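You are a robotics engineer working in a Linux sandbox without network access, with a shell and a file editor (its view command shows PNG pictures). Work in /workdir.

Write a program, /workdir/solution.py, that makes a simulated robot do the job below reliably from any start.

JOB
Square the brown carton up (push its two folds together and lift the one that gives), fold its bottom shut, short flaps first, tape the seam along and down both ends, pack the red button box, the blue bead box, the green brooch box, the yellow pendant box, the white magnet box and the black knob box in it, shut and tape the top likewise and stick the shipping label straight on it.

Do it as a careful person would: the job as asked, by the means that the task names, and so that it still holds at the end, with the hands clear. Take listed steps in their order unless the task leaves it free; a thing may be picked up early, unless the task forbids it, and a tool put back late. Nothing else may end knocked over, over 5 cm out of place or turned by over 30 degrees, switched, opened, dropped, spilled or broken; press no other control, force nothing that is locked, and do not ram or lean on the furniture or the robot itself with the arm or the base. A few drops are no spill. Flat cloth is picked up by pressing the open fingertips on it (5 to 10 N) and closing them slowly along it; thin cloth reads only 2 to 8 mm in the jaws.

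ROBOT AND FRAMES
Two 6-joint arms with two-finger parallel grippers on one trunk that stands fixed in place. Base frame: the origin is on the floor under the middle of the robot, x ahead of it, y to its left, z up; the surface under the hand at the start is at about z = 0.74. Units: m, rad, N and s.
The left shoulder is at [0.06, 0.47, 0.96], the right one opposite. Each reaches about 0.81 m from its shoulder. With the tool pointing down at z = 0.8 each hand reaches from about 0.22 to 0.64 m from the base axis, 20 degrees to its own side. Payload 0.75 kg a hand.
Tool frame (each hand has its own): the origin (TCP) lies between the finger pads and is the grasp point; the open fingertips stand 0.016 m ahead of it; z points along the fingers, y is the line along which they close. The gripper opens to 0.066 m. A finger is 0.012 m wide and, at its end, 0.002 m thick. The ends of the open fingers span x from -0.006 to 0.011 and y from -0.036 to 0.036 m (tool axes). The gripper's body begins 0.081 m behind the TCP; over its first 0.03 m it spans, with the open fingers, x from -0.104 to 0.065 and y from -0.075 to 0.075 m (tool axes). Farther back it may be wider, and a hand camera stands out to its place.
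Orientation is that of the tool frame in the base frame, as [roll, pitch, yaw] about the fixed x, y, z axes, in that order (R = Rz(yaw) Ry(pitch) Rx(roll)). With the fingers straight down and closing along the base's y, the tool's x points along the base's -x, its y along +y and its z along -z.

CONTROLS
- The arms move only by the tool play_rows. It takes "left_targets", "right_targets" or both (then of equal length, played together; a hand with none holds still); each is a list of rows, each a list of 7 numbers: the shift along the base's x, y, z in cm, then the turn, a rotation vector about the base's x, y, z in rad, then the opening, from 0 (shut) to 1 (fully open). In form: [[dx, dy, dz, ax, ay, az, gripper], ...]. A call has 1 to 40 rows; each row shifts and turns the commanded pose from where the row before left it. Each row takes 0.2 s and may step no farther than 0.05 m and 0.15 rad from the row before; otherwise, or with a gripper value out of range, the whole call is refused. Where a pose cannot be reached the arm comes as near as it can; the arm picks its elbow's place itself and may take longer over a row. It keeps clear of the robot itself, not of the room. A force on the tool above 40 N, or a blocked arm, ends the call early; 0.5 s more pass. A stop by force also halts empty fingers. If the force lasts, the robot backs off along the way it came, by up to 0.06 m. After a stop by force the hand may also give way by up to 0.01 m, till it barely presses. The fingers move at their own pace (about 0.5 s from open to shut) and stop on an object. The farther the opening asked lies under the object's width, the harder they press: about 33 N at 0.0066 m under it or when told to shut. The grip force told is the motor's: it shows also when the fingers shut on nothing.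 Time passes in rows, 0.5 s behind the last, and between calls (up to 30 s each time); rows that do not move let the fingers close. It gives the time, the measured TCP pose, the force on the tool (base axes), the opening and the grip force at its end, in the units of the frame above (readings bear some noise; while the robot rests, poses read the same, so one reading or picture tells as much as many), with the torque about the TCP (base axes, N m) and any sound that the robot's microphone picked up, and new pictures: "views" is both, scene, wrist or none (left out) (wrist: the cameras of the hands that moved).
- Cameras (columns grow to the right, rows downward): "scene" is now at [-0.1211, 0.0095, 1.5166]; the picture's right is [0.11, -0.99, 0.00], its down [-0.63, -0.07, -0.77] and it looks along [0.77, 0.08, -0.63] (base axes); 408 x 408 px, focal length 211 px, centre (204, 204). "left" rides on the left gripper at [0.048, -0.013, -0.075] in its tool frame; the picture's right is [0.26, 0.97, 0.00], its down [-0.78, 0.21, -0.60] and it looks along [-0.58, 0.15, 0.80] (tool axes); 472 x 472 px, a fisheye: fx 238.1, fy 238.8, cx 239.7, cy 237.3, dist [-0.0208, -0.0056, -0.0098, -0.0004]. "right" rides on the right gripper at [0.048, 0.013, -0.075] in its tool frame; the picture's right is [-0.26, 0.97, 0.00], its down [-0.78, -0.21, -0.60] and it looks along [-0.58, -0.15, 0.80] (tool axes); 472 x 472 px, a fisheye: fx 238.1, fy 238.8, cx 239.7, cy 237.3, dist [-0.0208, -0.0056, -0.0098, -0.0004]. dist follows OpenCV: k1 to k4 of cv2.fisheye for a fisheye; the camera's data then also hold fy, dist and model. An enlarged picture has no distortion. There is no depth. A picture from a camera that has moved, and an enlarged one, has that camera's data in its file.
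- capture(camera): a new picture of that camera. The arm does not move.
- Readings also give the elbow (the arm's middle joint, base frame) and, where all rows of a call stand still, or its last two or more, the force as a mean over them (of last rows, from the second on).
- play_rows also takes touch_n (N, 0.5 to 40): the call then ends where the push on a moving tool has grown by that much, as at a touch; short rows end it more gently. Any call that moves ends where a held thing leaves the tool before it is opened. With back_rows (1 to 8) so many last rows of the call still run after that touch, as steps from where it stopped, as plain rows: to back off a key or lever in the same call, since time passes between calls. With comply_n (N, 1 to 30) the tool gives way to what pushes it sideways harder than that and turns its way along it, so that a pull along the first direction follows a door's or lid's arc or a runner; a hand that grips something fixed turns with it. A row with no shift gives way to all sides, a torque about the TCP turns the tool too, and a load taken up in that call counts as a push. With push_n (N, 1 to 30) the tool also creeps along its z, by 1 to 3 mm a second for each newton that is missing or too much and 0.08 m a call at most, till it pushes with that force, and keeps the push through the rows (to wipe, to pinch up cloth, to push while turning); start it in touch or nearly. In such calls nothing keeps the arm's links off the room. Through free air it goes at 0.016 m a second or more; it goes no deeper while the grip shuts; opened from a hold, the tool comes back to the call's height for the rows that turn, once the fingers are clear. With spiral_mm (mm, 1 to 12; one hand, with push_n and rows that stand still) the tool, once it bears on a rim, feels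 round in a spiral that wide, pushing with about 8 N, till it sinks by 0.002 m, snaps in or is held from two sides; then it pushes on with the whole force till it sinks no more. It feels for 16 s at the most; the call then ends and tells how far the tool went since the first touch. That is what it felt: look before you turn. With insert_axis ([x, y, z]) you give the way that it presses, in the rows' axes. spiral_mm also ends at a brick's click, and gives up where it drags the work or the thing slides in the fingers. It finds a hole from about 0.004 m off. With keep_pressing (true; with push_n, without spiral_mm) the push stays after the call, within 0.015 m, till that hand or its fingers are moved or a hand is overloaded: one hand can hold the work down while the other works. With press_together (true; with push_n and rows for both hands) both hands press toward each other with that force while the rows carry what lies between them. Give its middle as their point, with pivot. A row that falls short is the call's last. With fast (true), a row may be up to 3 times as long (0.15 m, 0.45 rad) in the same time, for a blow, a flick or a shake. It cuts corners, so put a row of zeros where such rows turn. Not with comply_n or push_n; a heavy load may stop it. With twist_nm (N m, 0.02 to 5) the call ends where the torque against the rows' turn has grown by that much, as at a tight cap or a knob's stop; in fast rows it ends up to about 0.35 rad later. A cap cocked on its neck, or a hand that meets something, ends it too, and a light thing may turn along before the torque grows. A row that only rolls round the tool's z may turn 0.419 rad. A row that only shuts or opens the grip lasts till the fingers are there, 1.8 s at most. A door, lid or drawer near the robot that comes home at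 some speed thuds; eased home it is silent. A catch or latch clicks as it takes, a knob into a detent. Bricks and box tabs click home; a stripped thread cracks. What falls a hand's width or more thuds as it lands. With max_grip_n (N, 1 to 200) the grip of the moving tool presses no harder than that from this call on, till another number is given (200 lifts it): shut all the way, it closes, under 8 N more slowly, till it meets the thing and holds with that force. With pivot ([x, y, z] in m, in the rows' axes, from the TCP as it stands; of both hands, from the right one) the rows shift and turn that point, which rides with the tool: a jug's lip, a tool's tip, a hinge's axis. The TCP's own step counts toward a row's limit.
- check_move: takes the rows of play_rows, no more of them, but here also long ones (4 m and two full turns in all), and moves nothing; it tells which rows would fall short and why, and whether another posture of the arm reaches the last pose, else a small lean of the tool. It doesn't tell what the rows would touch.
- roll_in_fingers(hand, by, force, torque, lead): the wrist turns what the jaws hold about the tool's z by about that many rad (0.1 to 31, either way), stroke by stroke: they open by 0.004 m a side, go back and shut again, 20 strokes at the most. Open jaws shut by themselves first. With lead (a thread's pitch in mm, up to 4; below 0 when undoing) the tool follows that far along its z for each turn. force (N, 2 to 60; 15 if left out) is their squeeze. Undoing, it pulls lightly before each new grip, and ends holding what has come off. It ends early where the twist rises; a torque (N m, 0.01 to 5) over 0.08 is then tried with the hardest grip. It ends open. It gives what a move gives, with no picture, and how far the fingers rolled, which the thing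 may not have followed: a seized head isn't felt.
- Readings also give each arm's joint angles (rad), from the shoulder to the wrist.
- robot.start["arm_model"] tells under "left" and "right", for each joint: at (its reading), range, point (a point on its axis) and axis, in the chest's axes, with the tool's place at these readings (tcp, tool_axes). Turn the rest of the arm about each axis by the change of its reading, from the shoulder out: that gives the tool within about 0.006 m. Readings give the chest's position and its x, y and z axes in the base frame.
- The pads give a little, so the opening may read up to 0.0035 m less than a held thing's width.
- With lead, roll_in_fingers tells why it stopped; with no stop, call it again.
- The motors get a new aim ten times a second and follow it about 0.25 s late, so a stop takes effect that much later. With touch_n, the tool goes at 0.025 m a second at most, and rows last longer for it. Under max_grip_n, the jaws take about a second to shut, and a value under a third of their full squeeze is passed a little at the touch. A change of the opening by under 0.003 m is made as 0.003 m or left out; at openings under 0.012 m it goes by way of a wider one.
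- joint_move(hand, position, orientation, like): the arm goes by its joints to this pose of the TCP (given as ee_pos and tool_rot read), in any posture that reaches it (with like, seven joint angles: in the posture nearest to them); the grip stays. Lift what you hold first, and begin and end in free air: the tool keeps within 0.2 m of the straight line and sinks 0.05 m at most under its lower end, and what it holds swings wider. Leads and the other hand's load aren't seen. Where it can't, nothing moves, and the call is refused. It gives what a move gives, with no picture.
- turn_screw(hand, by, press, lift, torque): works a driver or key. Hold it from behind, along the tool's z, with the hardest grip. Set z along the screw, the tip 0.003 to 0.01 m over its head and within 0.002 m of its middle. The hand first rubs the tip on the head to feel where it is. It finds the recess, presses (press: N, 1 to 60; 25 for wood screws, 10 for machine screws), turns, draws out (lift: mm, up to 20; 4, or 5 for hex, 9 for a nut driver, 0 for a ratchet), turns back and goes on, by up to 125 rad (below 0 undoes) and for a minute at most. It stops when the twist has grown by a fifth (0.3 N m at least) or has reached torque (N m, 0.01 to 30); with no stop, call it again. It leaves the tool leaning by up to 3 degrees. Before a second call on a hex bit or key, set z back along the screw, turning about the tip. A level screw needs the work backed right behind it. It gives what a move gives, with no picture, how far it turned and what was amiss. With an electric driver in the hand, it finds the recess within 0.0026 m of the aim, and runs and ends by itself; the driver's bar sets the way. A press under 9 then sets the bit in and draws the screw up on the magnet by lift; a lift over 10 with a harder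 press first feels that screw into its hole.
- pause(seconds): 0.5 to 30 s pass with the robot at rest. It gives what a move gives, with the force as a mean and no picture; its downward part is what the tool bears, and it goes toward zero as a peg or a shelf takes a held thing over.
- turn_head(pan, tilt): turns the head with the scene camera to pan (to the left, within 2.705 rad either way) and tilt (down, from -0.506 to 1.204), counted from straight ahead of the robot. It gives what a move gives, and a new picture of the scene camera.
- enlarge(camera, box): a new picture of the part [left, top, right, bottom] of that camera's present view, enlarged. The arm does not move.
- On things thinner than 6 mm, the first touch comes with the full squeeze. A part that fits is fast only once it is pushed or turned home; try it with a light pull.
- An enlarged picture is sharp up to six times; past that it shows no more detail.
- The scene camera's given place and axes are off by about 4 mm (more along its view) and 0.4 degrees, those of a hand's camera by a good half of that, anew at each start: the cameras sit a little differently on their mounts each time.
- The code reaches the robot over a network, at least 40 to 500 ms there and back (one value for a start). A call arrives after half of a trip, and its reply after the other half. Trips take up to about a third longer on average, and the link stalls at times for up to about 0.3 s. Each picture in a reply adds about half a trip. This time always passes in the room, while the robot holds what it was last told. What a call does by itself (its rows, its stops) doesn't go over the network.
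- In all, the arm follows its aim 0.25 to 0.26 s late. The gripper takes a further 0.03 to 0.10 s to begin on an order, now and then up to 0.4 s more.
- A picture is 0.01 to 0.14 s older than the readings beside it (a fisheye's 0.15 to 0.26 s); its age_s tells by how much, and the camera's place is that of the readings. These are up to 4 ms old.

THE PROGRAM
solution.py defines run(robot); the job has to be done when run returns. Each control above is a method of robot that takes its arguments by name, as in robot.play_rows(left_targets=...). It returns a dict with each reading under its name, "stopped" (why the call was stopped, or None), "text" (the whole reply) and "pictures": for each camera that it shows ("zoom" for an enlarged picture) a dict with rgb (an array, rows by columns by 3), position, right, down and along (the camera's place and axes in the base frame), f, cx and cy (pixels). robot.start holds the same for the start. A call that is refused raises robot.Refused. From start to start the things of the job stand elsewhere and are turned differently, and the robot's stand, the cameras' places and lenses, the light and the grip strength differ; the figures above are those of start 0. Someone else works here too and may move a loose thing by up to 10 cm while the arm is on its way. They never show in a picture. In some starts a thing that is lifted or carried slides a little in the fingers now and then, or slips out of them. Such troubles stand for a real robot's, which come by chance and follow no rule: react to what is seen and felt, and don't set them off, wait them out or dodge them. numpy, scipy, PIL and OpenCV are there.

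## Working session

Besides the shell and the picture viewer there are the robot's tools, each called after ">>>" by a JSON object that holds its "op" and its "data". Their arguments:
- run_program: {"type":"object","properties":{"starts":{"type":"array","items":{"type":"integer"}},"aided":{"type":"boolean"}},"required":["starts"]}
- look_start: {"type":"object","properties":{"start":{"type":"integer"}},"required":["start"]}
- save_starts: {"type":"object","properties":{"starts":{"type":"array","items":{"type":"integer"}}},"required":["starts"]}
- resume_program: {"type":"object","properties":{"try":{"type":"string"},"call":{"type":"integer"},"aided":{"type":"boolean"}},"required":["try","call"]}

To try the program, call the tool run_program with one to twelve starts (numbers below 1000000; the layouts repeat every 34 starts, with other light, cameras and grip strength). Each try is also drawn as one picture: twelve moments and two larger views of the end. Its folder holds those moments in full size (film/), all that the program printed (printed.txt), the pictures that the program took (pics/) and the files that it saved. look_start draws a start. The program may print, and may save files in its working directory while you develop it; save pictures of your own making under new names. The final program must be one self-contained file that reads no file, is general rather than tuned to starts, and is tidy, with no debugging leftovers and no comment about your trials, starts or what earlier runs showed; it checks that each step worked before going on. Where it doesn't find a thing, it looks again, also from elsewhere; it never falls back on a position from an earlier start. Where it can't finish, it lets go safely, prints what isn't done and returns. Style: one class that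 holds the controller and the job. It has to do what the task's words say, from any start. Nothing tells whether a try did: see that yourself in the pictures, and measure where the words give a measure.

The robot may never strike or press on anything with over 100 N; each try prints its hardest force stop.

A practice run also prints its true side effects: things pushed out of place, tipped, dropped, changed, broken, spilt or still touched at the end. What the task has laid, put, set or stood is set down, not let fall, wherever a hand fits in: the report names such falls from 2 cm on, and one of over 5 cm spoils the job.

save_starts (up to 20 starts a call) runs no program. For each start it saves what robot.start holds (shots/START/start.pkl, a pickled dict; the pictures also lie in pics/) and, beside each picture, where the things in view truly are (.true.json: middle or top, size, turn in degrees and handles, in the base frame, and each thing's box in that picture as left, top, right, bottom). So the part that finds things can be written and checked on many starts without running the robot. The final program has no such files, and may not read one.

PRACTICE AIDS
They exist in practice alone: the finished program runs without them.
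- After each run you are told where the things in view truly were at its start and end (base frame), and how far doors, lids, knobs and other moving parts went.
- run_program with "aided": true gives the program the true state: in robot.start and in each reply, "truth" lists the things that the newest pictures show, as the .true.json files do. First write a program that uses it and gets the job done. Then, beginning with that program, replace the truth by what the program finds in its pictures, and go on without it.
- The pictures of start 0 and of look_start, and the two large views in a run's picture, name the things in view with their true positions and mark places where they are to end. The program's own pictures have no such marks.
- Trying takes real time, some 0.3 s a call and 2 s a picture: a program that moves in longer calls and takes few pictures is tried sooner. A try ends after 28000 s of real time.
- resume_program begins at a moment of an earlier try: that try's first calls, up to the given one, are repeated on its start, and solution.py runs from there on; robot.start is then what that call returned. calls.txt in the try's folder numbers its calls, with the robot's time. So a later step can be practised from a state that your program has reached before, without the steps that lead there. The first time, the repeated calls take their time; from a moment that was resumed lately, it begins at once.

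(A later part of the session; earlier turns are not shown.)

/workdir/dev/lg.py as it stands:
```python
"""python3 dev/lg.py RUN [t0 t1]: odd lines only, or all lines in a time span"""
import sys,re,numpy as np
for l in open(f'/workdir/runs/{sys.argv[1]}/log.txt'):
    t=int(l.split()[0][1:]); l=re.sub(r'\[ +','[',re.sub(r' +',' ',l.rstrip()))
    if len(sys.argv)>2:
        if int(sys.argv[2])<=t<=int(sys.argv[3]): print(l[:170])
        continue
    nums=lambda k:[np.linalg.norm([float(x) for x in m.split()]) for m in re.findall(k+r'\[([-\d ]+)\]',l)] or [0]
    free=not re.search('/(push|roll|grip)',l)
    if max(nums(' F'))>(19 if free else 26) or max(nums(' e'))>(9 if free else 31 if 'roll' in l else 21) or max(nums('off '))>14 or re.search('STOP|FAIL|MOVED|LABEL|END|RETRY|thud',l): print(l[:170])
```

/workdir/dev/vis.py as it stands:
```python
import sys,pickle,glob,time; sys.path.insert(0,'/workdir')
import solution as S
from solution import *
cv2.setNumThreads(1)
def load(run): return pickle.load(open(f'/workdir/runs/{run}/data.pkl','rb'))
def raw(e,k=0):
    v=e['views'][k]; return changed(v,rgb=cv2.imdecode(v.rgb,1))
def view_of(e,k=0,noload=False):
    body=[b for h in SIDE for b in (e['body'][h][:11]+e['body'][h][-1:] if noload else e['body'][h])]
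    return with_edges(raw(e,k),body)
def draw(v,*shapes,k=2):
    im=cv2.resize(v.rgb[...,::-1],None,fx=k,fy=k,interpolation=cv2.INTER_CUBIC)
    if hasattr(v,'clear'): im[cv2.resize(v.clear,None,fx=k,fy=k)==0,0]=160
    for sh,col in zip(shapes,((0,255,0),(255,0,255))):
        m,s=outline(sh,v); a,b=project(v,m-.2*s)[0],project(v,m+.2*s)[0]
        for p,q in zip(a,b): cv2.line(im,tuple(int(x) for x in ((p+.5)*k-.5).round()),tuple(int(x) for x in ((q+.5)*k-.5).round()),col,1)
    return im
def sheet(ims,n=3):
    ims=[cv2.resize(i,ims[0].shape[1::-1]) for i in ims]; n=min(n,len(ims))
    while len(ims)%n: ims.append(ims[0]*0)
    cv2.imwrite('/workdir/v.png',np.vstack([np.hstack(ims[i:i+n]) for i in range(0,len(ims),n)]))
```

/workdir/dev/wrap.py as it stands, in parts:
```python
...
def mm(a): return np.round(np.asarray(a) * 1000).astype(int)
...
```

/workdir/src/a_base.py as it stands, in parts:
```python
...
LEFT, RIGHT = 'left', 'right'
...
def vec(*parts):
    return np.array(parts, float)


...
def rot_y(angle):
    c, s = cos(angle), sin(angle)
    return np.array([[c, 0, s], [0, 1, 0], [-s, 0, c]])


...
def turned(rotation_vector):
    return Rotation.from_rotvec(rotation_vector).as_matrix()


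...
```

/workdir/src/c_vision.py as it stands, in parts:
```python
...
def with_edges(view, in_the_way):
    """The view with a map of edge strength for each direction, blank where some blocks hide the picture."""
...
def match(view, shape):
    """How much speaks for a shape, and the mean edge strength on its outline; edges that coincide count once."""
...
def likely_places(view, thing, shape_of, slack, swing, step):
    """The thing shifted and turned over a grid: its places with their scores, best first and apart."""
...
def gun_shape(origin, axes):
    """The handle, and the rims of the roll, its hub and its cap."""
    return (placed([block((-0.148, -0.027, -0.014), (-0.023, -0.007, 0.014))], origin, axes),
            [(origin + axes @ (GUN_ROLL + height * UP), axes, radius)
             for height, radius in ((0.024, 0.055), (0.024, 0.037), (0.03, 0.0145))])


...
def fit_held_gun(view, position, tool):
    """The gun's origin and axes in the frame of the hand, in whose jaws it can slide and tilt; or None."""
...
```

>>> {"op": "run_program", "data": {"starts": [0,6,15,18,1,2], "aided": true}}

```text
start 0: the program ran to its end; ended at 467 s after 218 calls; force stops 2, the hardest at 46 N; side effects: tape gun is still touched; picture: runs/083_start0/film.png
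truly, at the start (base frame, m): red button box middle [0.393, 0.474, 0.769], turned -82.0 degrees; brown carton inside top [0.462, 0.195, 0.818], turned -105.0 degrees; blue bead box middle [0.402, 0.381, 0.769], turned -89.0 degrees; green brooch box middle [0.483, 0.483, 0.769], turned -84.0 degrees; yellow pendant box middle [0.492, 0.389, 0.769], turned -82.0 degrees; white magnet box middle [0.572, 0.491, 0.769], turned -89.0 degrees; black knob box middle [0.581, 0.398, 0.769], turned -84.0 degrees; shipping label middle [0.493, -0.32, 0.827], turned -87.0 degrees; brown carton back bottom flap middle [0.381, 0.062, 0.751], turned to 0.0 degrees (shut 90.0, open 0.0); brown carton back wall middle [0.464, 0.039, 0.751], turned to 178.0 degrees (shut 90.0, open 0.0); brown carton front bottom flap middle [0.419, 0.206, 0.742], turned to 0.0 degrees (shut 90.0, open 0.0); brown carton left bottom flap middle [0.431, 0.234, 0.748], turned to 0.0 degrees (shut 90.0, open 0.0); order board middle [0.487, 0.436, 0.746], turned -85.0 degrees; brown carton back top flap middle [0.548, 0.017, 0.751], turned to 0.0 degrees (shut 90.0, open 0.0); brown carton left wall middle [0.511, 0.213, 0.748], turned to 2.0 degrees (shut 90.0, open 0.0); red tape gun middle [0.49, -0.173, 0.781], turned 3.0 degrees
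truly, at the end (base frame, m): brown carton middle [0.362, -0.027, 0.864], turned -29.0 degrees; red button box middle [0.393, 0.474, 0.769], turned -82.0 degrees; brown carton inside top [0.399, 0.04, 0.906], turned -29.0 degrees; blue bead box middle [0.402, 0.381, 0.769], turned -89.0 degrees; green brooch box middle [0.483, 0.483, 0.769], turned -84.0 degrees; yellow pendant box middle [0.492, 0.389, 0.769], turned -82.0 degrees; white magnet box middle [0.572, 0.491, 0.769], turned -89.0 degrees; black knob box middle [0.581, 0.398, 0.769], turned -84.0 degrees; shipping label middle [0.493, -0.32, 0.827], turned -87.0 degrees; red tape gun middle [0.213, 0.126, 0.986], turned -37.0 degrees; brown carton left wall middle [0.306, 0.091, 0.864], turned to 89.3 degrees (shut 90.0, open 0.0); brown carton left bottom flap middle [0.339, 0.073, 0.908], turned to 90.0 degrees (shut 90.0, open 0.0); brown carton back bottom flap middle [0.419, 0.073, 0.912], turned to 90.3 degrees (shut 90.0, open 0.0); brown carton back wall middle [0.438, 0.107, 0.864], turned to 90.7 degrees (shut 90.0, open 0.0); brown carton left top flap middle [0.306, 0.091, 0.782], turned to 0.0 degrees (shut 90.0, open 0.0); brown carton front bottom flap middle [0.38, 0.006, 0.912], turned to 90.3 degrees (shut 90.0, open 0.0)
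truly, parts that move: brown carton back bottom flap turns from 90 (shut) to 0 (open) degrees: 0 at the start, -1.7 to 90.3 on the way, 90.3 at the end; brown carton back wall turns from 90 (shut) to 0 (open) degrees: 178 at the start, 45 to 178 on the way, 90.7 at the end; brown carton front bottom flap turns from 90 (shut) to 0 (open) degrees: 0 at the start, -1.2 to 90.3 on the way, 90.3 at the end; brown carton left bottom flap turns from 90 (shut) to 0 (open) degrees: 0 at the start, 0 to 109.6 on the way, 90 at the end; brown carton back top flap turns from 90 (shut) to 0 (open) degrees: 0 at the start, -0.9 to 0.3 on the way, -0.9 at the end; brown carton left wall turns from 90 (shut) to 0 (open) degrees: 2 at the start, 2 to 135 on the way, 89.3 at the end; brown carton left top flap turns from 90 (shut) to 0 (open) degrees: 0 at the start, 0 to 0 on the way, 0 at the end; brown carton front top flap turns from 90 (shut) to 0 (open) degrees: 0 at the start, 0 to 1.6 on the way, 0.7 at the end
t433 STOP lay_tape:1389/move stopped in row 11 (right hand): the arm was blocked; the commanded pose is now the measured one
t433 RETRY stopped in row 11 (right hand): the arm was blocked; the commanded pose is now the measure ['lay_tape:1389', 'move:760']
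t442 STOP step_aside:857/wait_at stopped in row 3 (right hand): the force on the tool passed its limit at 46 N (the readings are from after the stop); the commanded pose is now the me
t467 STOP step_aside:857/wait_at stopped in row 4 (right hand): the force on the tool passed its limit at 40 N (the readings are from after the stop); the commanded pose is now the me
t467 FAILED 7 RuntimeError('stopped in row 4 (right hand): the force on the tool passed its limit at 40 N (the readings are from after the stop); the commanded pose is now the measured one') ['seek_carton:1751', 'seek_carton:967', 'step_aside:857', 'wait_at:866'] inv [400  40] phi151 th89 f[90 90 90 90] tilt[1 1 0] age12

start 6: the program ran to its end; ended at 557 s after 244 calls; force stops 1, the hardest at 40 N; side effects: none; picture: runs/083_start6/film.png
truly, at the start (base frame, m): brown carton middle [0.447, 0.056, 0.742], turned -103.0 degrees; red button box middle [0.396, 0.338, 0.769], turned -82.0 degrees; brown carton inside top [0.406, 0.065, 0.818], turned -103.0 degrees; blue bead box middle [0.404, 0.244, 0.769], turned -89.0 degrees; green brooch box middle [0.485, 0.346, 0.769], turned -84.0 degrees; yellow pendant box middle [0.494, 0.252, 0.769], turned -82.0 degrees; white magnet box middle [0.575, 0.354, 0.769], turned -89.0 degrees; black knob box middle [0.583, 0.26, 0.769], turned -84.0 degrees; shipping label middle [0.483, -0.435, 0.827], turned -91.0 degrees; brown carton back bottom flap middle [0.329, -0.071, 0.751], turned to 0.0 degrees (shut 90.0, open 0.0); brown carton back wall middle [0.413, -0.09, 0.751], turned to 178.0 degrees (shut 90.0, open 0.0); order board middle [0.489, 0.299, 0.746], turned -85.0 degrees; brown carton front bottom flap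 middle [0.363, 0.075, 0.742], turned to 0.0 degrees (shut 90.0, open 0.0); brown carton left bottom flap middle [0.374, 0.104, 0.748], turned to 0.0 degrees (shut 90.0, open 0.0); brown carton back top flap middle [0.497, -0.11, 0.751], turned to 0.0 degrees (shut 90.0, open 0.0); brown carton left wall middle [0.454, 0.085, 0.748], turned to 2.0 degrees (shut 90.0, open 0.0)
truly, at the end (base frame, m): brown carton middle [0.359, -0.059, 0.864], turned -26.0 degrees; red button box middle [0.397, 0.343, 0.769], turned -83.0 degrees; blue bead box middle [0.404, 0.252, 0.769], turned -88.0 degrees; green brooch box middle [0.487, 0.35, 0.769], turned -85.0 degrees; yellow pendant box middle [0.494, 0.256, 0.769], turned -83.0 degrees; white magnet box middle [0.576, 0.357, 0.769], turned -90.0 degrees; black knob box middle [0.583, 0.263, 0.769], turned -85.0 degrees; shipping label middle [0.483, -0.435, 0.827], turned -91.0 degrees; brown carton front bottom flap middle [0.372, -0.033, 0.937], turned to 49.4 degrees (shut 90.0, open 0.0); brown carton back bottom flap middle [0.415, 0.052, 0.936], turned to 50.9 degrees (shut 90.0, open 0.0); brown carton right bottom flap middle [0.456, -0.019, 0.91], turned to 87.4 degrees (shut 90.0, open 0.0); brown carton back wall middle [0.428, 0.079, 0.864], turned to 90.6 degrees (shut 90.0, open 0.0); brown carton right wall middle [0.49, -0.036, 0.864], turned to 89.4 degrees (shut 90.0, open 0.0); brown carton left bottom flap middle [0.332, 0.04, 0.91], turned to 87.3 degrees (shut 90.0, open 0.0); order board middle [0.49, 0.303, 0.746], turned -86.0 degrees; brown carton left wall middle [0.297, 0.057, 0.864], turned to 89.4 degrees (shut 90.0, open 0.0)
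truly, parts that move: brown carton back bottom flap turns from 90 (shut) to 0 (open) degrees: 0 at the start, -1.7 to 90.3 on the way, 50.9 at the end; brown carton back wall turns from 90 (shut) to 0 (open) degrees: 178 at the start, 45 to 178 on the way, 90.6 at the end; brown carton front bottom flap turns from 90 (shut) to 0 (open) degrees: 0 at the start, -1.5 to 90.3 on the way, 49.4 at the end; brown carton left bottom flap turns from 90 (shut) to 0 (open) degrees: 0 at the start, 0 to 105.9 on the way, 87.3 at the end; brown carton back top flap turns from 90 (shut) to 0 (open) degrees: 0 at the start, -0.7 to 0.2 on the way, 0 at the end; brown carton left wall turns from 90 (shut) to 0 (open) degrees: 2 at the start, 2 to 135 on the way, 89.4 at the end; brown carton left top flap turns from 90 (shut) to 0 (open) degrees: 0 at the start, 0 to 1 on the way, 0.6 at the end; brown carton front top flap turns from 90 (shut) to 0 (open) degrees: 0 at the start, -2.1 to 1.8 on the way, 0.6 at the end
t172 STOP overbend:1071/push_both stopped in row 25 (right hand): the force on the tool passed its limit at 40 N (the readings are from after the stop); the commanded pose is now the m
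t172 RETRY stopped in row 25 (right hand): the force on the tool passed its limit at 40 N (the readin ['square_up:1096', 'crack_open:1065']
t424 STOP lay_tape:1369/move stopped in row 9 (right hand): the held thing left the tool; the commanded pose is now the measured one
t424 RETRY stopped in row 9 (right hand): the held thing left the tool; the commanded pose is now the ['lay_tape:1369', 'move:760']
t460 AGAIN tape gun 1
t466 AGAIN tape gun 2
t476 AGAIN tape gun 3
t476 RETRY the tape gun cannot be found ['lay_tape:1364', 'fetch_gun:1278']
t524 AGAIN tape gun 1
t529 AGAIN tape gun 2
t539 AGAIN tape gun 3
t539 RETRY the tape gun cannot be found ['lay_tape:1364', 'fetch_gun:1278']
t557 FAILED 7 RuntimeError('the tape gun cannot be found') ['lay_tape:1364', 'fetch_gun:1278', 'approach:941', 'find:1760'] inv [394  10] phi154 th89 f[49 87 52 87] tilt[1 1 1] age18

start 15: the program ran to its end; ended at 1002 s after 450 calls; force stops 0; side effects: none; picture: runs/083_start15/film.png
truly, at the start (base frame, m): brown carton middle [0.42, 0.195, 0.742], turned -104.0 degrees; red button box middle [0.373, 0.4, 0.769], turned 2.0 degrees; brown carton inside top [0.379, 0.206, 0.818], turned -104.0 degrees; blue bead box middle [0.467, 0.4, 0.769], turned -5.0 degrees; green brooch box middle [0.373, 0.49, 0.769], turned 0.0 degrees; yellow pendant box middle [0.467, 0.49, 0.769], turned 2.0 degrees; white magnet box middle [0.374, 0.58, 0.769], turned -5.0 degrees; black knob box middle [0.468, 0.58, 0.769], turned 0.0 degrees; shipping label middle [0.479, -0.375, 0.827], turned -88.0 degrees; brown carton back bottom flap middle [0.299, 0.071, 0.751], turned to 0.0 degrees (shut 90.0, open 0.0); brown carton back wall middle [0.383, 0.05, 0.751],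 turned to 178.0 degrees (shut 90.0, open 0.0); brown carton back top flap middle [0.467, 0.029, 0.751], turned to 0.0 degrees (shut 90.0, open 0.0); brown carton front bottom flap middle [0.336, 0.217, 0.742], turned to 0.0 degrees (shut 90.0, open 0.0); brown carton left bottom flap middle [0.348, 0.245, 0.748], turned to 0.0 degrees (shut 90.0, open 0.0); order board middle [0.42, 0.49, 0.746], turned -1.0 degrees; brown carton left wall middle [0.428, 0.224, 0.748], turned to 2.0 degrees (shut 90.0, open 0.0)
truly, at the end (base frame, m): brown carton middle [0.449, 0.049, 0.79], turned -28.0 degrees; black knob box middle [0.395, -0.054, 0.76], turned -26.0 degrees; shipping label middle [0.401, -0.042, 0.84], turned -119.0 degrees; brown carton back top flap middle [0.397, -0.055, 0.838], turned to 90.3 degrees (shut 90.0, open 0.0); brown carton back wall middle [0.379, -0.089, 0.79], turned to 90.9 degrees (shut 90.0, open 0.0); red tape gun middle [0.491, -0.229, 0.781], turned 2.0 degrees; brown carton right top flap middle [0.475, -0.052, 0.834], turned to 90.0 degrees (shut 90.0, open 0.0); label feeder middle [0.505, -0.375, 0.789], turned -88.0 degrees; tape board middle [0.482, -0.303, 0.746], turned -88.0 degrees; brown carton left top flap middle [0.353, 0.012, 0.834], turned to 90.0 degrees (shut 90.0, open 0.0); brown carton right wall middle [0.509, -0.07, 0.79], turned to 89.1 degrees (shut 90.0, open 0.0); brown carton front top flap middle [0.431, 0.015, 0.838], turned to 90.2 degrees (shut 90.0, open 0.0); order board middle [0.42, 0.49, 0.746], turned -1.0 degrees; brown carton left wall middle [0.319, 0.029, 0.79], turned to 89.1 degrees (shut 90.0, open 0.0); carton leaflet middle [0.692, 0.169, 0.873], turned -100.0 degrees
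truly, parts that move: brown carton back bottom flap turns from 90 (shut) to 0 (open) degrees: 0 at the start, -1.6 to 90.3 on the way, 90 at the end; brown carton back wall turns from 90 (shut) to 0 (open) degrees: 178 at the start, 45 to 178 on the way, 90.9 at the end; brown carton back top flap turns from 90 (shut) to 0 (open) degrees: 0 at the start, -70.4 to 90.3 on the way, 90.3 at the end; brown carton front bottom flap turns from 90 (shut) to 0 (open) degrees: 0 at the start, -1.5 to 90.3 on the way, 90 at the end; brown carton left bottom flap turns from 90 (shut) to 0 (open) degrees: 0 at the start, 0 to 111.6 on the way, 89.7 at the end; brown carton left wall turns from 90 (shut) to 0 (open) degrees: 2 at the start, 2 to 135 on the way, 89.1 at the end; brown carton left top flap turns from 90 (shut) to 0 (open) degrees: 0 at the start, 0 to 109.1 on the way, 90 at the end; brown carton front top flap turns from 90 (shut) to 0 (open) degrees: 0 at the start, -71 to 90.3 on the way, 90.2 at the end
t1000 END upr [414 -20] phi153 th91 f[90 90 90 90] tilt[1 1 1] age0 real 1745

start 18: the program ran to its end; ended at 1094 s after 509 calls; force stops 0; side effects: none; picture: runs/083_start18/film.png
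truly, at the start (base frame, m): brown carton middle [0.39, -0.022, 0.742], turned -69.0 degrees; red button box middle [0.359, 0.305, 0.769], turned -88.0 degrees; brown carton inside top [0.351, -0.037, 0.818], turned -69.0 degrees; blue bead box middle [0.357, 0.211, 0.769], turned -95.0 degrees; green brooch box middle [0.449, 0.304, 0.769], turned -90.0 degrees; yellow pendant box middle [0.447, 0.21, 0.769], turned -88.0 degrees; white magnet box middle [0.538, 0.302, 0.769], turned -95.0 degrees; black knob box middle [0.537, 0.208, 0.769], turned -90.0 degrees; shipping label middle [0.449, -0.525, 0.827], turned -85.0 degrees; brown carton left bottom flap middle [0.302, -0.023, 0.748], turned to 0.0 degrees (shut 90.0, open 0.0); brown carton front bottom flap middle [0.31, -0.053, 0.742], turned to 0.0 degrees (shut 90.0, open 0.0); brown carton left wall middle [0.38, 0.006, 0.748], turned to 2.0 degrees (shut 90.0, open 0.0); brown carton back bottom flap middle [0.363, -0.193, 0.751], turned to 0.0 degrees (shut 90.0, open 0.0); brown carton back wall middle [0.443, -0.162, 0.751], turned to 178.0 degrees (shut 90.0, open 0.0); brown carton left top flap middle [0.457, 0.035, 0.748], turned to 0.0 degrees (shut 90.0, open 0.0); brown carton front top flap middle [0.471, 0.008, 0.742], turned to 0.0 degrees (shut 90.0, open 0.0)
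truly, at the end (base frame, m): brown carton middle [0.466, 0.045, 0.79], turned -30.0 degrees; white magnet box middle [0.47, -0.089, 0.764], turned -120.0 degrees; black knob box middle [0.41, -0.059, 0.76], turned -119.0 degrees; shipping label middle [0.422, -0.048, 0.84], turned -121.0 degrees; brown carton back top flap middle [0.412, -0.057, 0.838], turned to 90.3 degrees (shut 90.0, open 0.0); red tape gun middle [0.444, -0.377, 0.781], turned 6.0 degrees; order board middle [0.448, 0.257, 0.746], turned -91.0 degrees; brown carton back wall middle [0.393, -0.09, 0.79], turned to 91.4 degrees (shut 90.0, open 0.0); brown carton right top flap middle [0.489, -0.057, 0.834], turned to 90.0 degrees (shut 90.0, open 0.0); brown carton right wall middle [0.522, -0.076, 0.79], turned to 88.6 degrees (shut 90.0, open 0.0); brown carton left top flap middle [0.37, 0.012, 0.834], turned to 90.0 degrees (shut 90.0, open 0.0); brown carton front top flap middle [0.447, 0.012, 0.838], turned to 90.2 degrees (shut 90.0, open 0.0); tape board middle [0.447, -0.452, 0.746], turned -85.0 degrees; brown carton left wall middle [0.337, 0.03, 0.79], turned to 88.6 degrees (shut 90.0, open 0.0); label feeder middle [0.475, -0.522, 0.789], turned -85.0 degrees; orange t-shirt middle [0.659, 0.471, 0.775], its own corners (two of the hem, then the upper outer ends) [[0.579, 0.476, 0.742], [0.656, 0.495, 0.741], [0.676, 0.371, 0.741], [0.599, 0.543, 0.743]], the middle of its top edge [0.752, 0.419, 0.742], 18% lying open
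truly, parts that move: brown carton left bottom flap turns from 90 (shut) to 0 (open) degrees: 0 at the start, 0 to 105.2 on the way, 89.7 at the end; brown carton front bottom flap turns from 90 (shut) to 0 (open) degrees: 0 at the start, -1.5 to 90.3 on the way, 90 at the end; brown carton left wall turns from 90 (shut) to 0 (open) degrees: 2 at the start, 2 to 135 on the way, 88.6 at the end; brown carton back bottom flap turns from 90 (shut) to 0 (open) degrees: 0 at the start, -1.7 to 90.3 on the way, 90 at the end; brown carton back wall turns from 90 (shut) to 0 (open) degrees: 178 at the start, 45 to 178 on the way, 91.4 at the end; brown carton left top flap turns from 90 (shut) to 0 (open) degrees: 0 at the start, 0 to 104.6 on the way, 90 at the end; brown carton front top flap turns from 90 (shut) to 0 (open) degrees: 0 at the start, -63.1 to 90.3 on the way, 90.2 at the end; brown carton back top flap turns from 90 (shut) to 0 (open) degrees: 0 at the start, -71.8 to 90.3 on the way, 90.3 at the end
t355 RETRY the tape gun does not show in the hand ['lay_tape:1382', 'find_held_gun:1764']
t436 RETRY the tape gun does not show in the hand ['lay_tape:1382', 'find_held_gun:1764']
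t1094 END upr [430 -23] phi150 th91 f[90 90 90 90] tilt[0 1 1] age0 real 1987

start 1: the program ran to its end; ended at 980 s after 450 calls; force stops 0; side effects: none; picture: runs/083_start1/film.png
truly, at the start (base frame, m): red button box middle [0.468, 0.457, 0.769], turned -177.0 degrees; brown carton inside top [0.414, 0.095, 0.818], turned -122.0 degrees; blue bead box middle [0.374, 0.457, 0.769], turned 176.0 degrees; green brooch box middle [0.468, 0.367, 0.769], turned -179.0 degrees; yellow pendant box middle [0.374, 0.367, 0.769], turned -177.0 degrees; white magnet box middle [0.467, 0.277, 0.769], turned 176.0 degrees; black knob box middle [0.373, 0.277, 0.769], turned -179.0 degrees; shipping label middle [0.445, -0.469, 0.827], turned -86.0 degrees; brown carton back wall middle [0.371, -0.055, 0.751], turned to 178.0 degrees (shut 90.0, open 0.0); brown carton back bottom flap middle [0.297, -0.01, 0.751], turned to 0.0 degrees (shut 90.0, open 0.0); order board middle [0.421, 0.367, 0.746], turned 180.0 degrees; brown carton back top flap middle [0.444, -0.1, 0.751], turned to 0.0 degrees (shut 90.0, open 0.0); brown carton front bottom flap middle [0.376, 0.118, 0.742], turned to 0.0 degrees (shut 90.0, open 0.0); brown carton left wall middle [0.465, 0.098, 0.748], turned to 2.0 degrees (shut 90.0, open 0.0); brown carton left bottom flap middle [0.395, 0.141, 0.748], turned to 0.0 degrees (shut 90.0, open 0.0); brown carton front top flap middle [0.523, 0.027, 0.742], turned to 0.0 degrees (shut 90.0, open 0.0)
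truly, at the end (base frame, m): brown carton middle [0.451, 0.061, 0.79], turned -27.0 degrees; black knob box middle [0.401, -0.043, 0.76], turned 153.0 degrees; shipping label middle [0.404, -0.03, 0.84], turned -117.0 degrees; red tape gun middle [0.447, -0.325, 0.781], turned 4.0 degrees; brown carton back top flap middle [0.4, -0.043, 0.838], turned to 90.3 degrees (shut 90.0, open 0.0); order board middle [0.421, 0.367, 0.746], turned 180.0 degrees; brown carton back wall middle [0.383, -0.077, 0.79], turned to 91.2 degrees (shut 90.0, open 0.0); brown carton right top flap middle [0.478, -0.04, 0.834], turned to 90.0 degrees (shut 90.0, open 0.0); tape board middle [0.445, -0.397, 0.746], turned -86.0 degrees; brown carton front top flap middle [0.433, 0.027, 0.838], turned to 90.2 degrees (shut 90.0, open 0.0); brown carton left top flap middle [0.356, 0.024, 0.834], turned to 90.0 degrees (shut 90.0, open 0.0); brown carton right wall middle [0.512, -0.057, 0.79], turned to 88.8 degrees (shut 90.0, open 0.0); label feeder middle [0.471, -0.467, 0.789], turned -86.0 degrees; brown carton left wall middle [0.322, 0.041, 0.79], turned to 88.8 degrees (shut 90.0, open 0.0); orange t-shirt middle [0.659, 0.521, 0.775], its own corners (two of the hem, then the upper outer ends) [[0.579, 0.526, 0.742], [0.656, 0.545, 0.741], [0.676, 0.421, 0.741], [0.599, 0.593, 0.743]], the middle of its top edge [0.752, 0.469, 0.742], 18% lying open
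truly, parts that move: brown carton back wall turns from 90 (shut) to 0 (open) degrees: 178 at the start, 45 to 178 on the way, 91.2 at the end; brown carton back bottom flap turns from 90 (shut) to 0 (open) degrees: 0 at the start, -1.7 to 90.3 on the way, 90 at the end; brown carton back top flap turns from 90 (shut) to 0 (open) degrees: 0 at the start, -75 to 90.3 on the way, 90.3 at the end; brown carton front bottom flap turns from 90 (shut) to 0 (open) degrees: 0 at the start, -1.5 to 90.3 on the way, 90 at the end; brown carton left wall turns from 90 (shut) to 0 (open) degrees: 2 at the start, 2 to 135 on the way, 88.8 at the end; brown carton left bottom flap turns from 90 (shut) to 0 (open) degrees: 0 at the start, 0 to 107 on the way, 89.7 at the end; brown carton front top flap turns from 90 (shut) to 0 (open) degrees: 0 at the start, -71.5 to 90.3 on the way, 90.2 at the end; brown carton left top flap turns from 90 (shut) to 0 (open) degrees: 0 at the start, 0 to 104.6 on the way, 90 at the end
t979 END upr [417  -8] phi153 th91 f[90 90 90 90] tilt[1 1 1] age0 real 1793

start 2: the program ran to its end; ended at 172 s after 103 calls; force stops 0; side effects: none; picture: runs/083_start2/film.png
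truly, at the start (base frame, m): brown carton middle [0.409, 0.036, 0.742], turned -67.0 degrees; red button box middle [0.307, 0.333, 0.769], turned -86.0 degrees; brown carton inside top [0.37, 0.019, 0.818], turned -67.0 degrees; blue bead box middle [0.308, 0.239, 0.769], turned -93.0 degrees; green brooch box middle [0.397, 0.334, 0.769], turned -88.0 degrees; yellow pendant box middle [0.398, 0.24, 0.769], turned -86.0 degrees; white magnet box middle [0.487, 0.336, 0.769], turned -93.0 degrees; black knob box middle [0.488, 0.242, 0.769], turned -88.0 degrees; shipping label middle [0.413, -0.471, 0.827], turned -87.0 degrees; brown carton left bottom flap middle [0.321, 0.031, 0.748], turned to 0.0 degrees (shut 90.0, open 0.0); brown carton front bottom flap middle [0.33, 0.002, 0.742], turned to 0.0 degrees (shut 90.0, open 0.0); brown carton left wall middle [0.397, 0.064, 0.748], turned to 2.0 degrees (shut 90.0, open 0.0); brown carton back bottom flap middle [0.389, -0.136, 0.751], turned to 0.0 degrees (shut 90.0, open 0.0); brown carton back wall middle [0.468, -0.101, 0.751], turned to 178.0 degrees (shut 90.0, open 0.0); brown carton left top flap middle [0.472, 0.097, 0.748], turned to 0.0 degrees (shut 90.0, open 0.0); brown carton front top flap middle [0.488, 0.07, 0.742], turned to 0.0 degrees (shut 90.0, open 0.0)
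truly, at the end (base frame, m): brown carton middle [0.409, 0.036, 0.742], turned -67.0 degrees; red button box middle [0.307, 0.333, 0.769], turned -86.0 degrees; brown carton inside top [0.37, 0.019, 0.818], turned -67.0 degrees; blue bead box middle [0.308, 0.239, 0.769], turned -93.0 degrees; green brooch box middle [0.397, 0.334, 0.769], turned -88.0 degrees; yellow pendant box middle [0.398, 0.24, 0.769], turned -86.0 degrees; white magnet box middle [0.487, 0.336, 0.769], turned -93.0 degrees; black knob box middle [0.488, 0.242, 0.769], turned -88.0 degrees; shipping label middle [0.413, -0.471, 0.827], turned -87.0 degrees; red tape gun middle [0.408, -0.324, 0.781], turned 3.0 degrees; order board middle [0.398, 0.287, 0.746], turned -89.0 degrees; brown carton back bottom flap middle [0.389, -0.136, 0.751], turned to 0.0 degrees (shut 90.0, open 0.0); tape board middle [0.414, -0.399, 0.746], turned -87.0 degrees; brown carton back wall middle [0.468, -0.101, 0.751], turned to 178.0 degrees (shut 90.0, open 0.0); label feeder middle [0.439, -0.47, 0.789], turned -87.0 degrees; brown carton left top flap middle [0.472, 0.097, 0.748], turned to 0.0 degrees (shut 90.0, open 0.0)
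truly, parts that move: brown carton left bottom flap turns from 90 (shut) to 0 (open) degrees: 0 at the start, 0 to 0 on the way, 0 at the end; brown carton front bottom flap turns from 90 (shut) to 0 (open) degrees: 0 at the start, 0 to 0 on the way, 0 at the end; brown carton left wall turns from 90 (shut) to 0 (open) degrees: 2 at the start, 2 to 2 on the way, 2 at the end; brown carton back bottom flap turns from 90 (shut) to 0 (open) degrees: 0 at the start, 0 to 0 on the way, 0 at the end; brown carton back wall turns from 90 (shut) to 0 (open) degrees: 178 at the start, 178 to 178 on the way, 178 at the end; brown carton left top flap turns from 90 (shut) to 0 (open) degrees: 0 at the start, 0 to 0 on the way, 0 at the end; brown carton front top flap turns from 90 (shut) to 0 (open) degrees: 0 at the start, 0 to 0 on the way, 0 at the end; brown carton back top flap turns from 90 (shut) to 0 (open) degrees: 0 at the start, 0 to 0 on the way, 0 at the end
t91 AGAIN blue bead box 1
t96 AGAIN blue bead box 2
t102 AGAIN black knob box 1
t107 AGAIN black knob box 2
t107 RETRY the black knob box cannot be found ['survey:999', 'sought:997']
t129 AGAIN black knob box 1
t134 AGAIN black knob box 2
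t134 RETRY the black knob box cannot be found ['survey:999', 'sought:997']
t155 AGAIN black knob box 1
t160 AGAIN black knob box 2
t160 RETRY the black knob box cannot be found ['survey:999', 'sought:997']
t172 FAILED 1 RuntimeError('the black knob box cannot be found') ['survey:999', 'sought:997', 'find:1760', 'find:934'] None
```

```bash
cd /workdir; cd dev; cat > t1.py <<'E'
from vis import *
ims=[]
d=load('083_start2'); e=[e for e in d if e['kind'].startswith('black')][0]; v=view_of(e)
P=list(islice(likely_places(v,e['prior'],loose_shape,.21,45,.005),30)); print([(round(float(s),2),*map(int,mm(p.centre[:2]))) for s,p in P[:16]])
ims.append(draw(v)); e=[e for e in d if e['kind'].startswith('black')][2]; ims.append(draw(view_of(e)))
d=load('083_start18'); i=[i for i,e in enumerate(d) if e['kind']=='fail'][0]; e=d[i-1]; p,R=e['poses'][RIGHT]; ims.append(draw(raw(e),gun_shape(p+R@e['prior'].origin,R@e['prior'].axes)))
d=load('083_start6'); i=[i for i,e in enumerate(d) if e['kind']=='fail']; ims+= [draw(raw(d[i[0]])),draw(raw(d[i[1]])),draw(raw(d[i[2]-2]))]
sheet([cv2.resize(i,(480,480)) for i in ims])
E
python3 t1.py; cd ..; grep -n "HELD\|grip " runs/083_start6/log.txt | tail -8 | cut -c1-140; python3 dev/lg.py 083_start6 415 424
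```

```text
[(0.33, 495, 235), (0.29, 405, 235), (0.28, 405, 325), (0.28, 315, 235), (0.27, 640, 235), (0.27, 315, 325), (0.27, 495, 330), (0.24, 645, 430), (0.24, 625, 420), (0.24, 510, 285), (0.24, 575, 430), (0.23, 470, 280), (0.23, 455, 235), (0.23, 510, 585), (0.23, 510, 200), (0.23, 465, 200)]
160:t408   HELD [ 36 -17   8] beta 27.5
164:t413   HELD [ 37 -17   9] beta 26.6
171:t425 free_hands:1590/grip l[325  35 932] e[0 0 0] F[-2  3  4]
173:t429 free_hands:1590/grip r[ 571  -77 1036] e[0 0 0] F[1 2 1] w19.9
186:t483 free_hands:1590/grip l[ 219  564 1031] e[0 0 0] F[5 2 2]
188:t486 free_hands:1590/grip r[ 379 -295 1001] e[0 1 0] F[-7 -4 -2]
201:t546 free_hands:1590/grip l[ 218  559 1030] e[0 0 0] F[5 2 2]
203:t550 free_hands:1590/grip r[ 381 -293  996] e[0 0 0] F[-4 -3 -1]
t418 hold_top:1347/travel l[322 43 1007] e[-3 3 -2] F[-4 7 -1]
t418 hold_top:1348/arrive l[325 40 990] e[1 0 1] F[0 -1 3]
t421 hold_top:1349/push l[326 35 932] e[2 -6 14] F[-1 -1 16]
t424 lay_tape:1369/move r[571 -77 1036] e[3 0 9] F[2 1 1] w0.0 roller[-138 4 -51] q5 0.67 heard: thud
t424 STOP lay_tape:1369/move stopped in row 9 (right hand): the held thing left the tool; the commanded pose is now the measured one
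t424 RETRY stopped in row 9 (right hand): the held thing left the tool; the commanded pose is now the ['lay_tape:1369', 'move:760']
```

View /workdir/v.png

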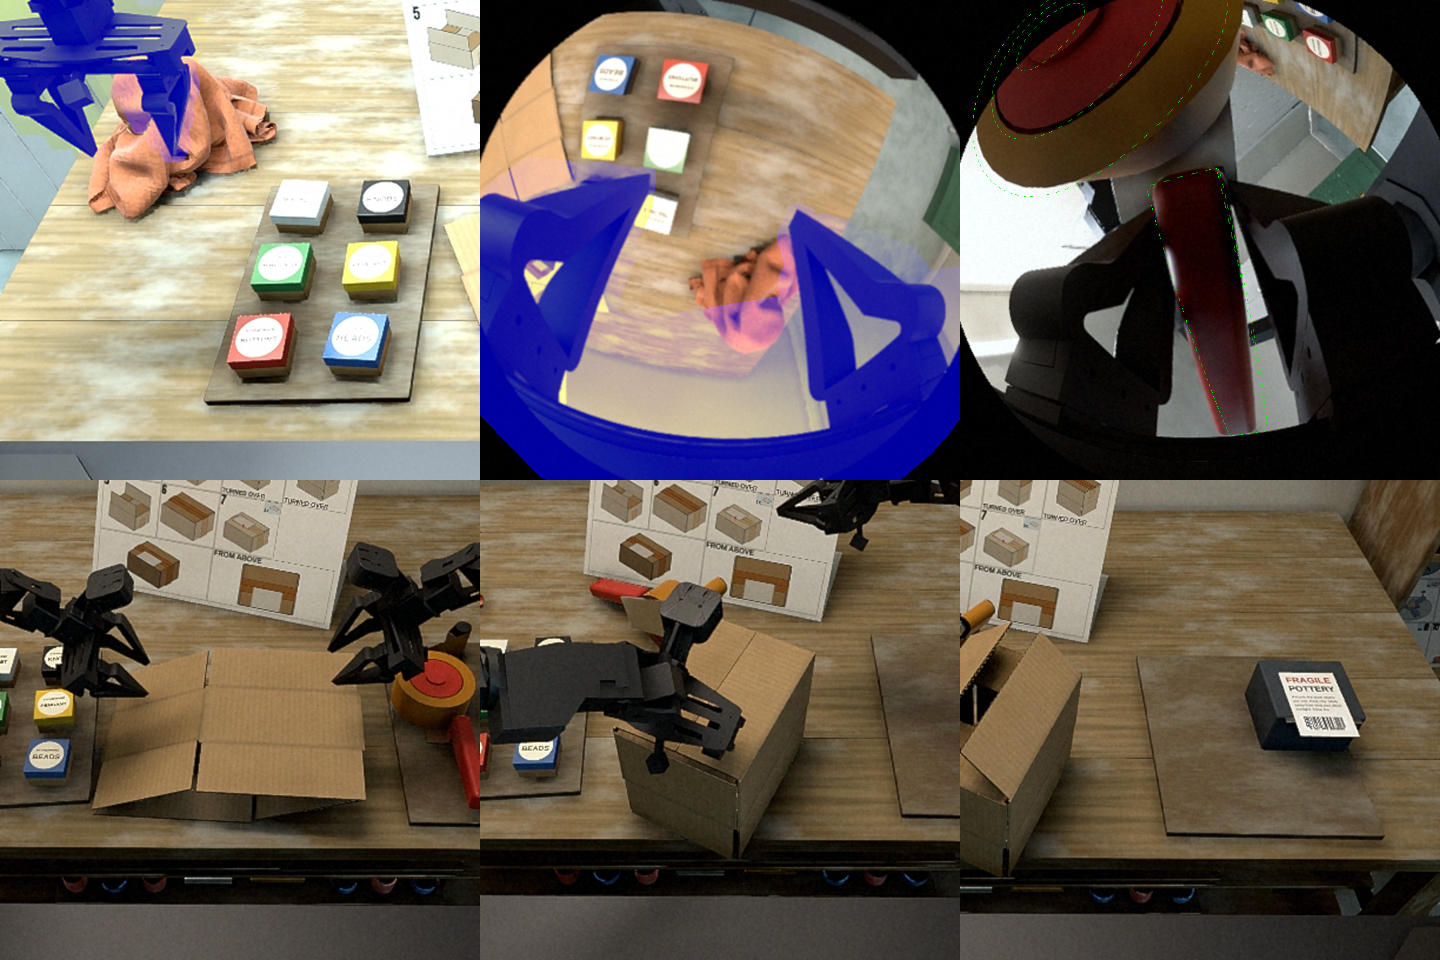

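```bash
cd /workdir; python3 dev/lg.py 083_start6 100 173 | grep -v "approach_carton [lr]\|arrive\|/move " | cut -c1-165; grep -h "HELD" runs/083_start18/log.txt | tr -s ' ' | tr '\n' ';'; echo; grep -h "LABEL\|TAPE" runs/083_start{15,18,1}/log.txt | tr -s ' ' | tr '\n' ';'; cd dev; cat > t1.py <<'E'
from vis import *
d=load('083_start18'); i=[i for i,e in enumerate(d) if e['kind']=='fail']
m0=S.minimize
def spy(f,*a,**k):
    r=m0(f,*a,**k); print('  nm',r.x.round(1),round(-r.fun,1),r.nfev); return r
S.minimize=spy
l0=S.likely_places
def lp(*a):
    for s,p in l0(*a): print(round(float(s),2),mm(p.centre),round(p.phi,1),end=''); yield s,p
S.likely_places=lp
for k in i:
    e=d[k-1]; print(fit_held_gun(with_edges(raw(e),[]),*e['poses'][RIGHT]) is not None)
E
python3 t1.py
```

```text
t131 slide_flat:1024/push_both l[397 97 770] e[5 3 10] F[9 -4 2] w52.6 r[404 -135 768] e[7 1 7] F[-3 -5 9] w52.4
t132 LOOK slide_flat:1026/find_carton lyi [401 -19] phi91 th3 f[0 0 0 0] q0.26 off [5 2] err[-4 -6] -0 1 lyi tf[0 0 0 0] tilt[1 0 1]
t142 crack_open:1057/push l[399 166 758] e[1 2 2] F[-6 9 6] w53.2 r[404 -207 764] e[1 -5 -1] F[-7 -7 2] w52.9
t145 crack_open:1058/push_both l[398 162 760] e[1 -1 2] F[2 0 -3] w52.9 r[406 -173 830] e[3 0 1] F[4 4 -4] w52.9
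t145 LOOK crack_open:1063/find_carton lyi [401 -27] phi91 th2 f[0 0 0 0] q0.27 off [-1 -8] err[-5 -6] -1 0 lyi tf[0 0 0 0] tilt[1 1 1]
t149 crack_open:1067/move_both l[400 185 826] e[3 0 3] F[-1 1 -4] w52.9 r[405 -209 901] e[2 -2 -2] F[-1 0 -6] w52.9
t151 step_aside:857/wait_at l[381 291 1018] e[1 1 -2] F[6 -3 2] w52.9 r[381 -247 1022] e[1 3 2] F[0 1 -4] w52.9
t151 LOOK square_up:1098/find_carton lyi [402 -26] phi91 th2 f[0 0 0 0] q0.26 off [2 1] err[-4 -6] -0 0 lyi tf[0 0 0 0] tilt[1 0 1]
t163 crack_open:1057/push l[401 160 761] e[2 3 5] F[-10 10 8] w53.2 r[404 -213 762] e[-1 -4 -4] F[-5 -9 3] w52.9
t165 crack_open:1058/push_both l[404 167 761] e[5 10 4] F[-3 13 4] w52.9 r[409 -193 824] e[5 -13 -4] F[1 -9 -2] w52.9
t165 LOOK crack_open:1063/find_carton lyi [407 -12] phi91 th25 f[0 0 0 0] q0.26 off [0 3] err[-3 -5] -1 -2 lyi tf[0 0 0 0] tilt[1 1 0]
t172 overbend:1071/push_both l[481 120 860] e[26 52 -16] F[4 -1 0] w52.9 r[465 -134 899] e[10 -41 0] F[7 2 1] w52.9
t172 STOP overbend:1071/push_both stopped in row 25 (right hand): the force on the tool passed its limit at 40 N (the readings are from after the stop); the commande
t172 RETRY stopped in row 25 (right hand): the force on the tool passed its limit at 40 N (the readin ['square_up:1096', 'crack_open:1065']
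t298 HELD [ 42 -17 7] beta 20.4;t304 HELD [ 41 -17 6] beta 21.2;t385 HELD [ 42 -17 13] beta 26.0;t468 HELD [ 42 -17 16] beta 31.8;t515 HELD [ 40 -17 17] beta 34.9;t911 HELD [ 36 -17 14] beta 32.0;t917 HELD [ 36 -17 13] beta 33.5;t963 HELD [ 35 -17 14] beta 35.2;
t412 TAPE True;t890 TAPE True;t975 LABEL [ 2 -27] -1.3;t1000 LABEL [ 2 -26] -1.2;t542 TAPE True;t990 TAPE True;t1069 LABEL [ -4 -27] -1.6;t1094 LABEL [ -5 -27] -1.4;t413 TAPE True;t872 TAPE True;t954 LABEL [ 2 -26] -0.0;t979 LABEL [ 2 -26] 0.1;0.16 [60 -3 17] 27.4  nm [ 1.4 -1.7  0.4] 12.8 64
0.14 [54 20 17] 40.0  nm [ 2.1 -6.9 -0.8] -23.6 94
0.14 [45 15 17] 42.2  nm [-1.9 -0.1  0.2] -48.4 57
False
0.16 [63  2 17] 27.4  nm [ 0.7 -1.2  1.5] 24.2 61
0.16 [62  2 17] 32.8  nm [ 1.3 -0.8 -0.2] 24.5 42
0.16 [45 10 17] 42.2  nm [ 0.2 -1.   0.5] -31.8 50
False
```

```bash
cd /workdir; python3 dev/lg.py 083_start18 315 356 | grep "lay_tape" | cut -c1-150; cd dev; cat > t1.py <<'E'
from vis import *
d=load('083_start18'); i=[i for i,e in enumerate(d) if e['kind']=='fail']; ims=[]
for k in i:
    e=d[k-1]; v=with_edges(raw(e),[]); p,R=e['poses'][RIGHT]
    def sh(x):
        A=rot_y(-x[3])@np.diag([1.,-1,-1])@turned(np.radians(vec(x[4],0,x[5]))); return gun_shape(p+R@(x[:3]/1000-A@vec(.013,0,.024)),R@A)
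    rs=[minimize(lambda x:-match(v,sh(x))[0],x0,method='Nelder-Mead',options={'initial_simplex':x0+np.eye(7,6)*2,'xatol':.1,'fatol':.1}) for x0 in [vec(62,-17,z,b,0,0) for z in (-6,-3,0,3) for b in (22,27)]]
    r=min(rs,key=lambda r:r.fun); print(r.x.round(1),match(v,sh(r.x)),r.nfev); ims.append(cv2.resize(draw(v,sh(r.x)),(560,560))[:340])
sheet(ims)
E
python3 t1.py
```

```text
t316 lay_tape:1369/move r[570 -79 1029] e[0 0 -1] F[2 0 -1] w21.7 roller[-137 -1 -61] q5 0.62
t317 lay_tape:1370/move r[562 -75 1043] e[-1 0 2] F[10 5 -4] w21.7 roller[-126 -2 -47] q5 0.62
t320 lay_tape:1372/roll r[537 -65 1059] e[9 -8 1] F[4 -2 -10] w22.0 roller[-111 -3 -34] q5 0.54 heard: rip
t322 lay_tape:1374/roll r[532 -59 1115] e[2 -1 2] F[-1 1 -9] w21.7 roller[-92 0 24] q5 0.62 heard: rip
t323 lay_tape:1375/move r[538 -61 1109] e[1 0 1] F[-8 -4 -6] w21.7 roller[-99 2 19] q5 0.62
t328 lay_tape:1376/roll r[466 -33 1090] e[-2 -3 23] F[8 4 4] w22.7 roller[-5 -1 7] q5 0.46 heard: rip, rip, rip
t343 lay_tape:1379/roll r[353 25 1093] e[-4 -3 18] F[2 4 -2] w22.7 roller[102 -5 2] q5 0.13 heard: rip, rip, rip
t348 lay_tape:1380/move r[183 126 1058] e[-1 0 2] F[1 -9 -4] w22.4 roller[105 1 20] q5 0.83
t355 RETRY the tape gun does not show in the hand ['lay_tape:1382', 'find_held_gun:1764']
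[ 61.5 -14.4  -8.6  22.5   0.1  -2.8] (np.float64(68.88682790477483), np.float64(0.28315947359893145)) 231
[ 65.6 -13.7  -6.1  24.   -0.5  -3.2] (np.float64(75.81649281769555), np.float64(0.2969698034033144)) 192
```

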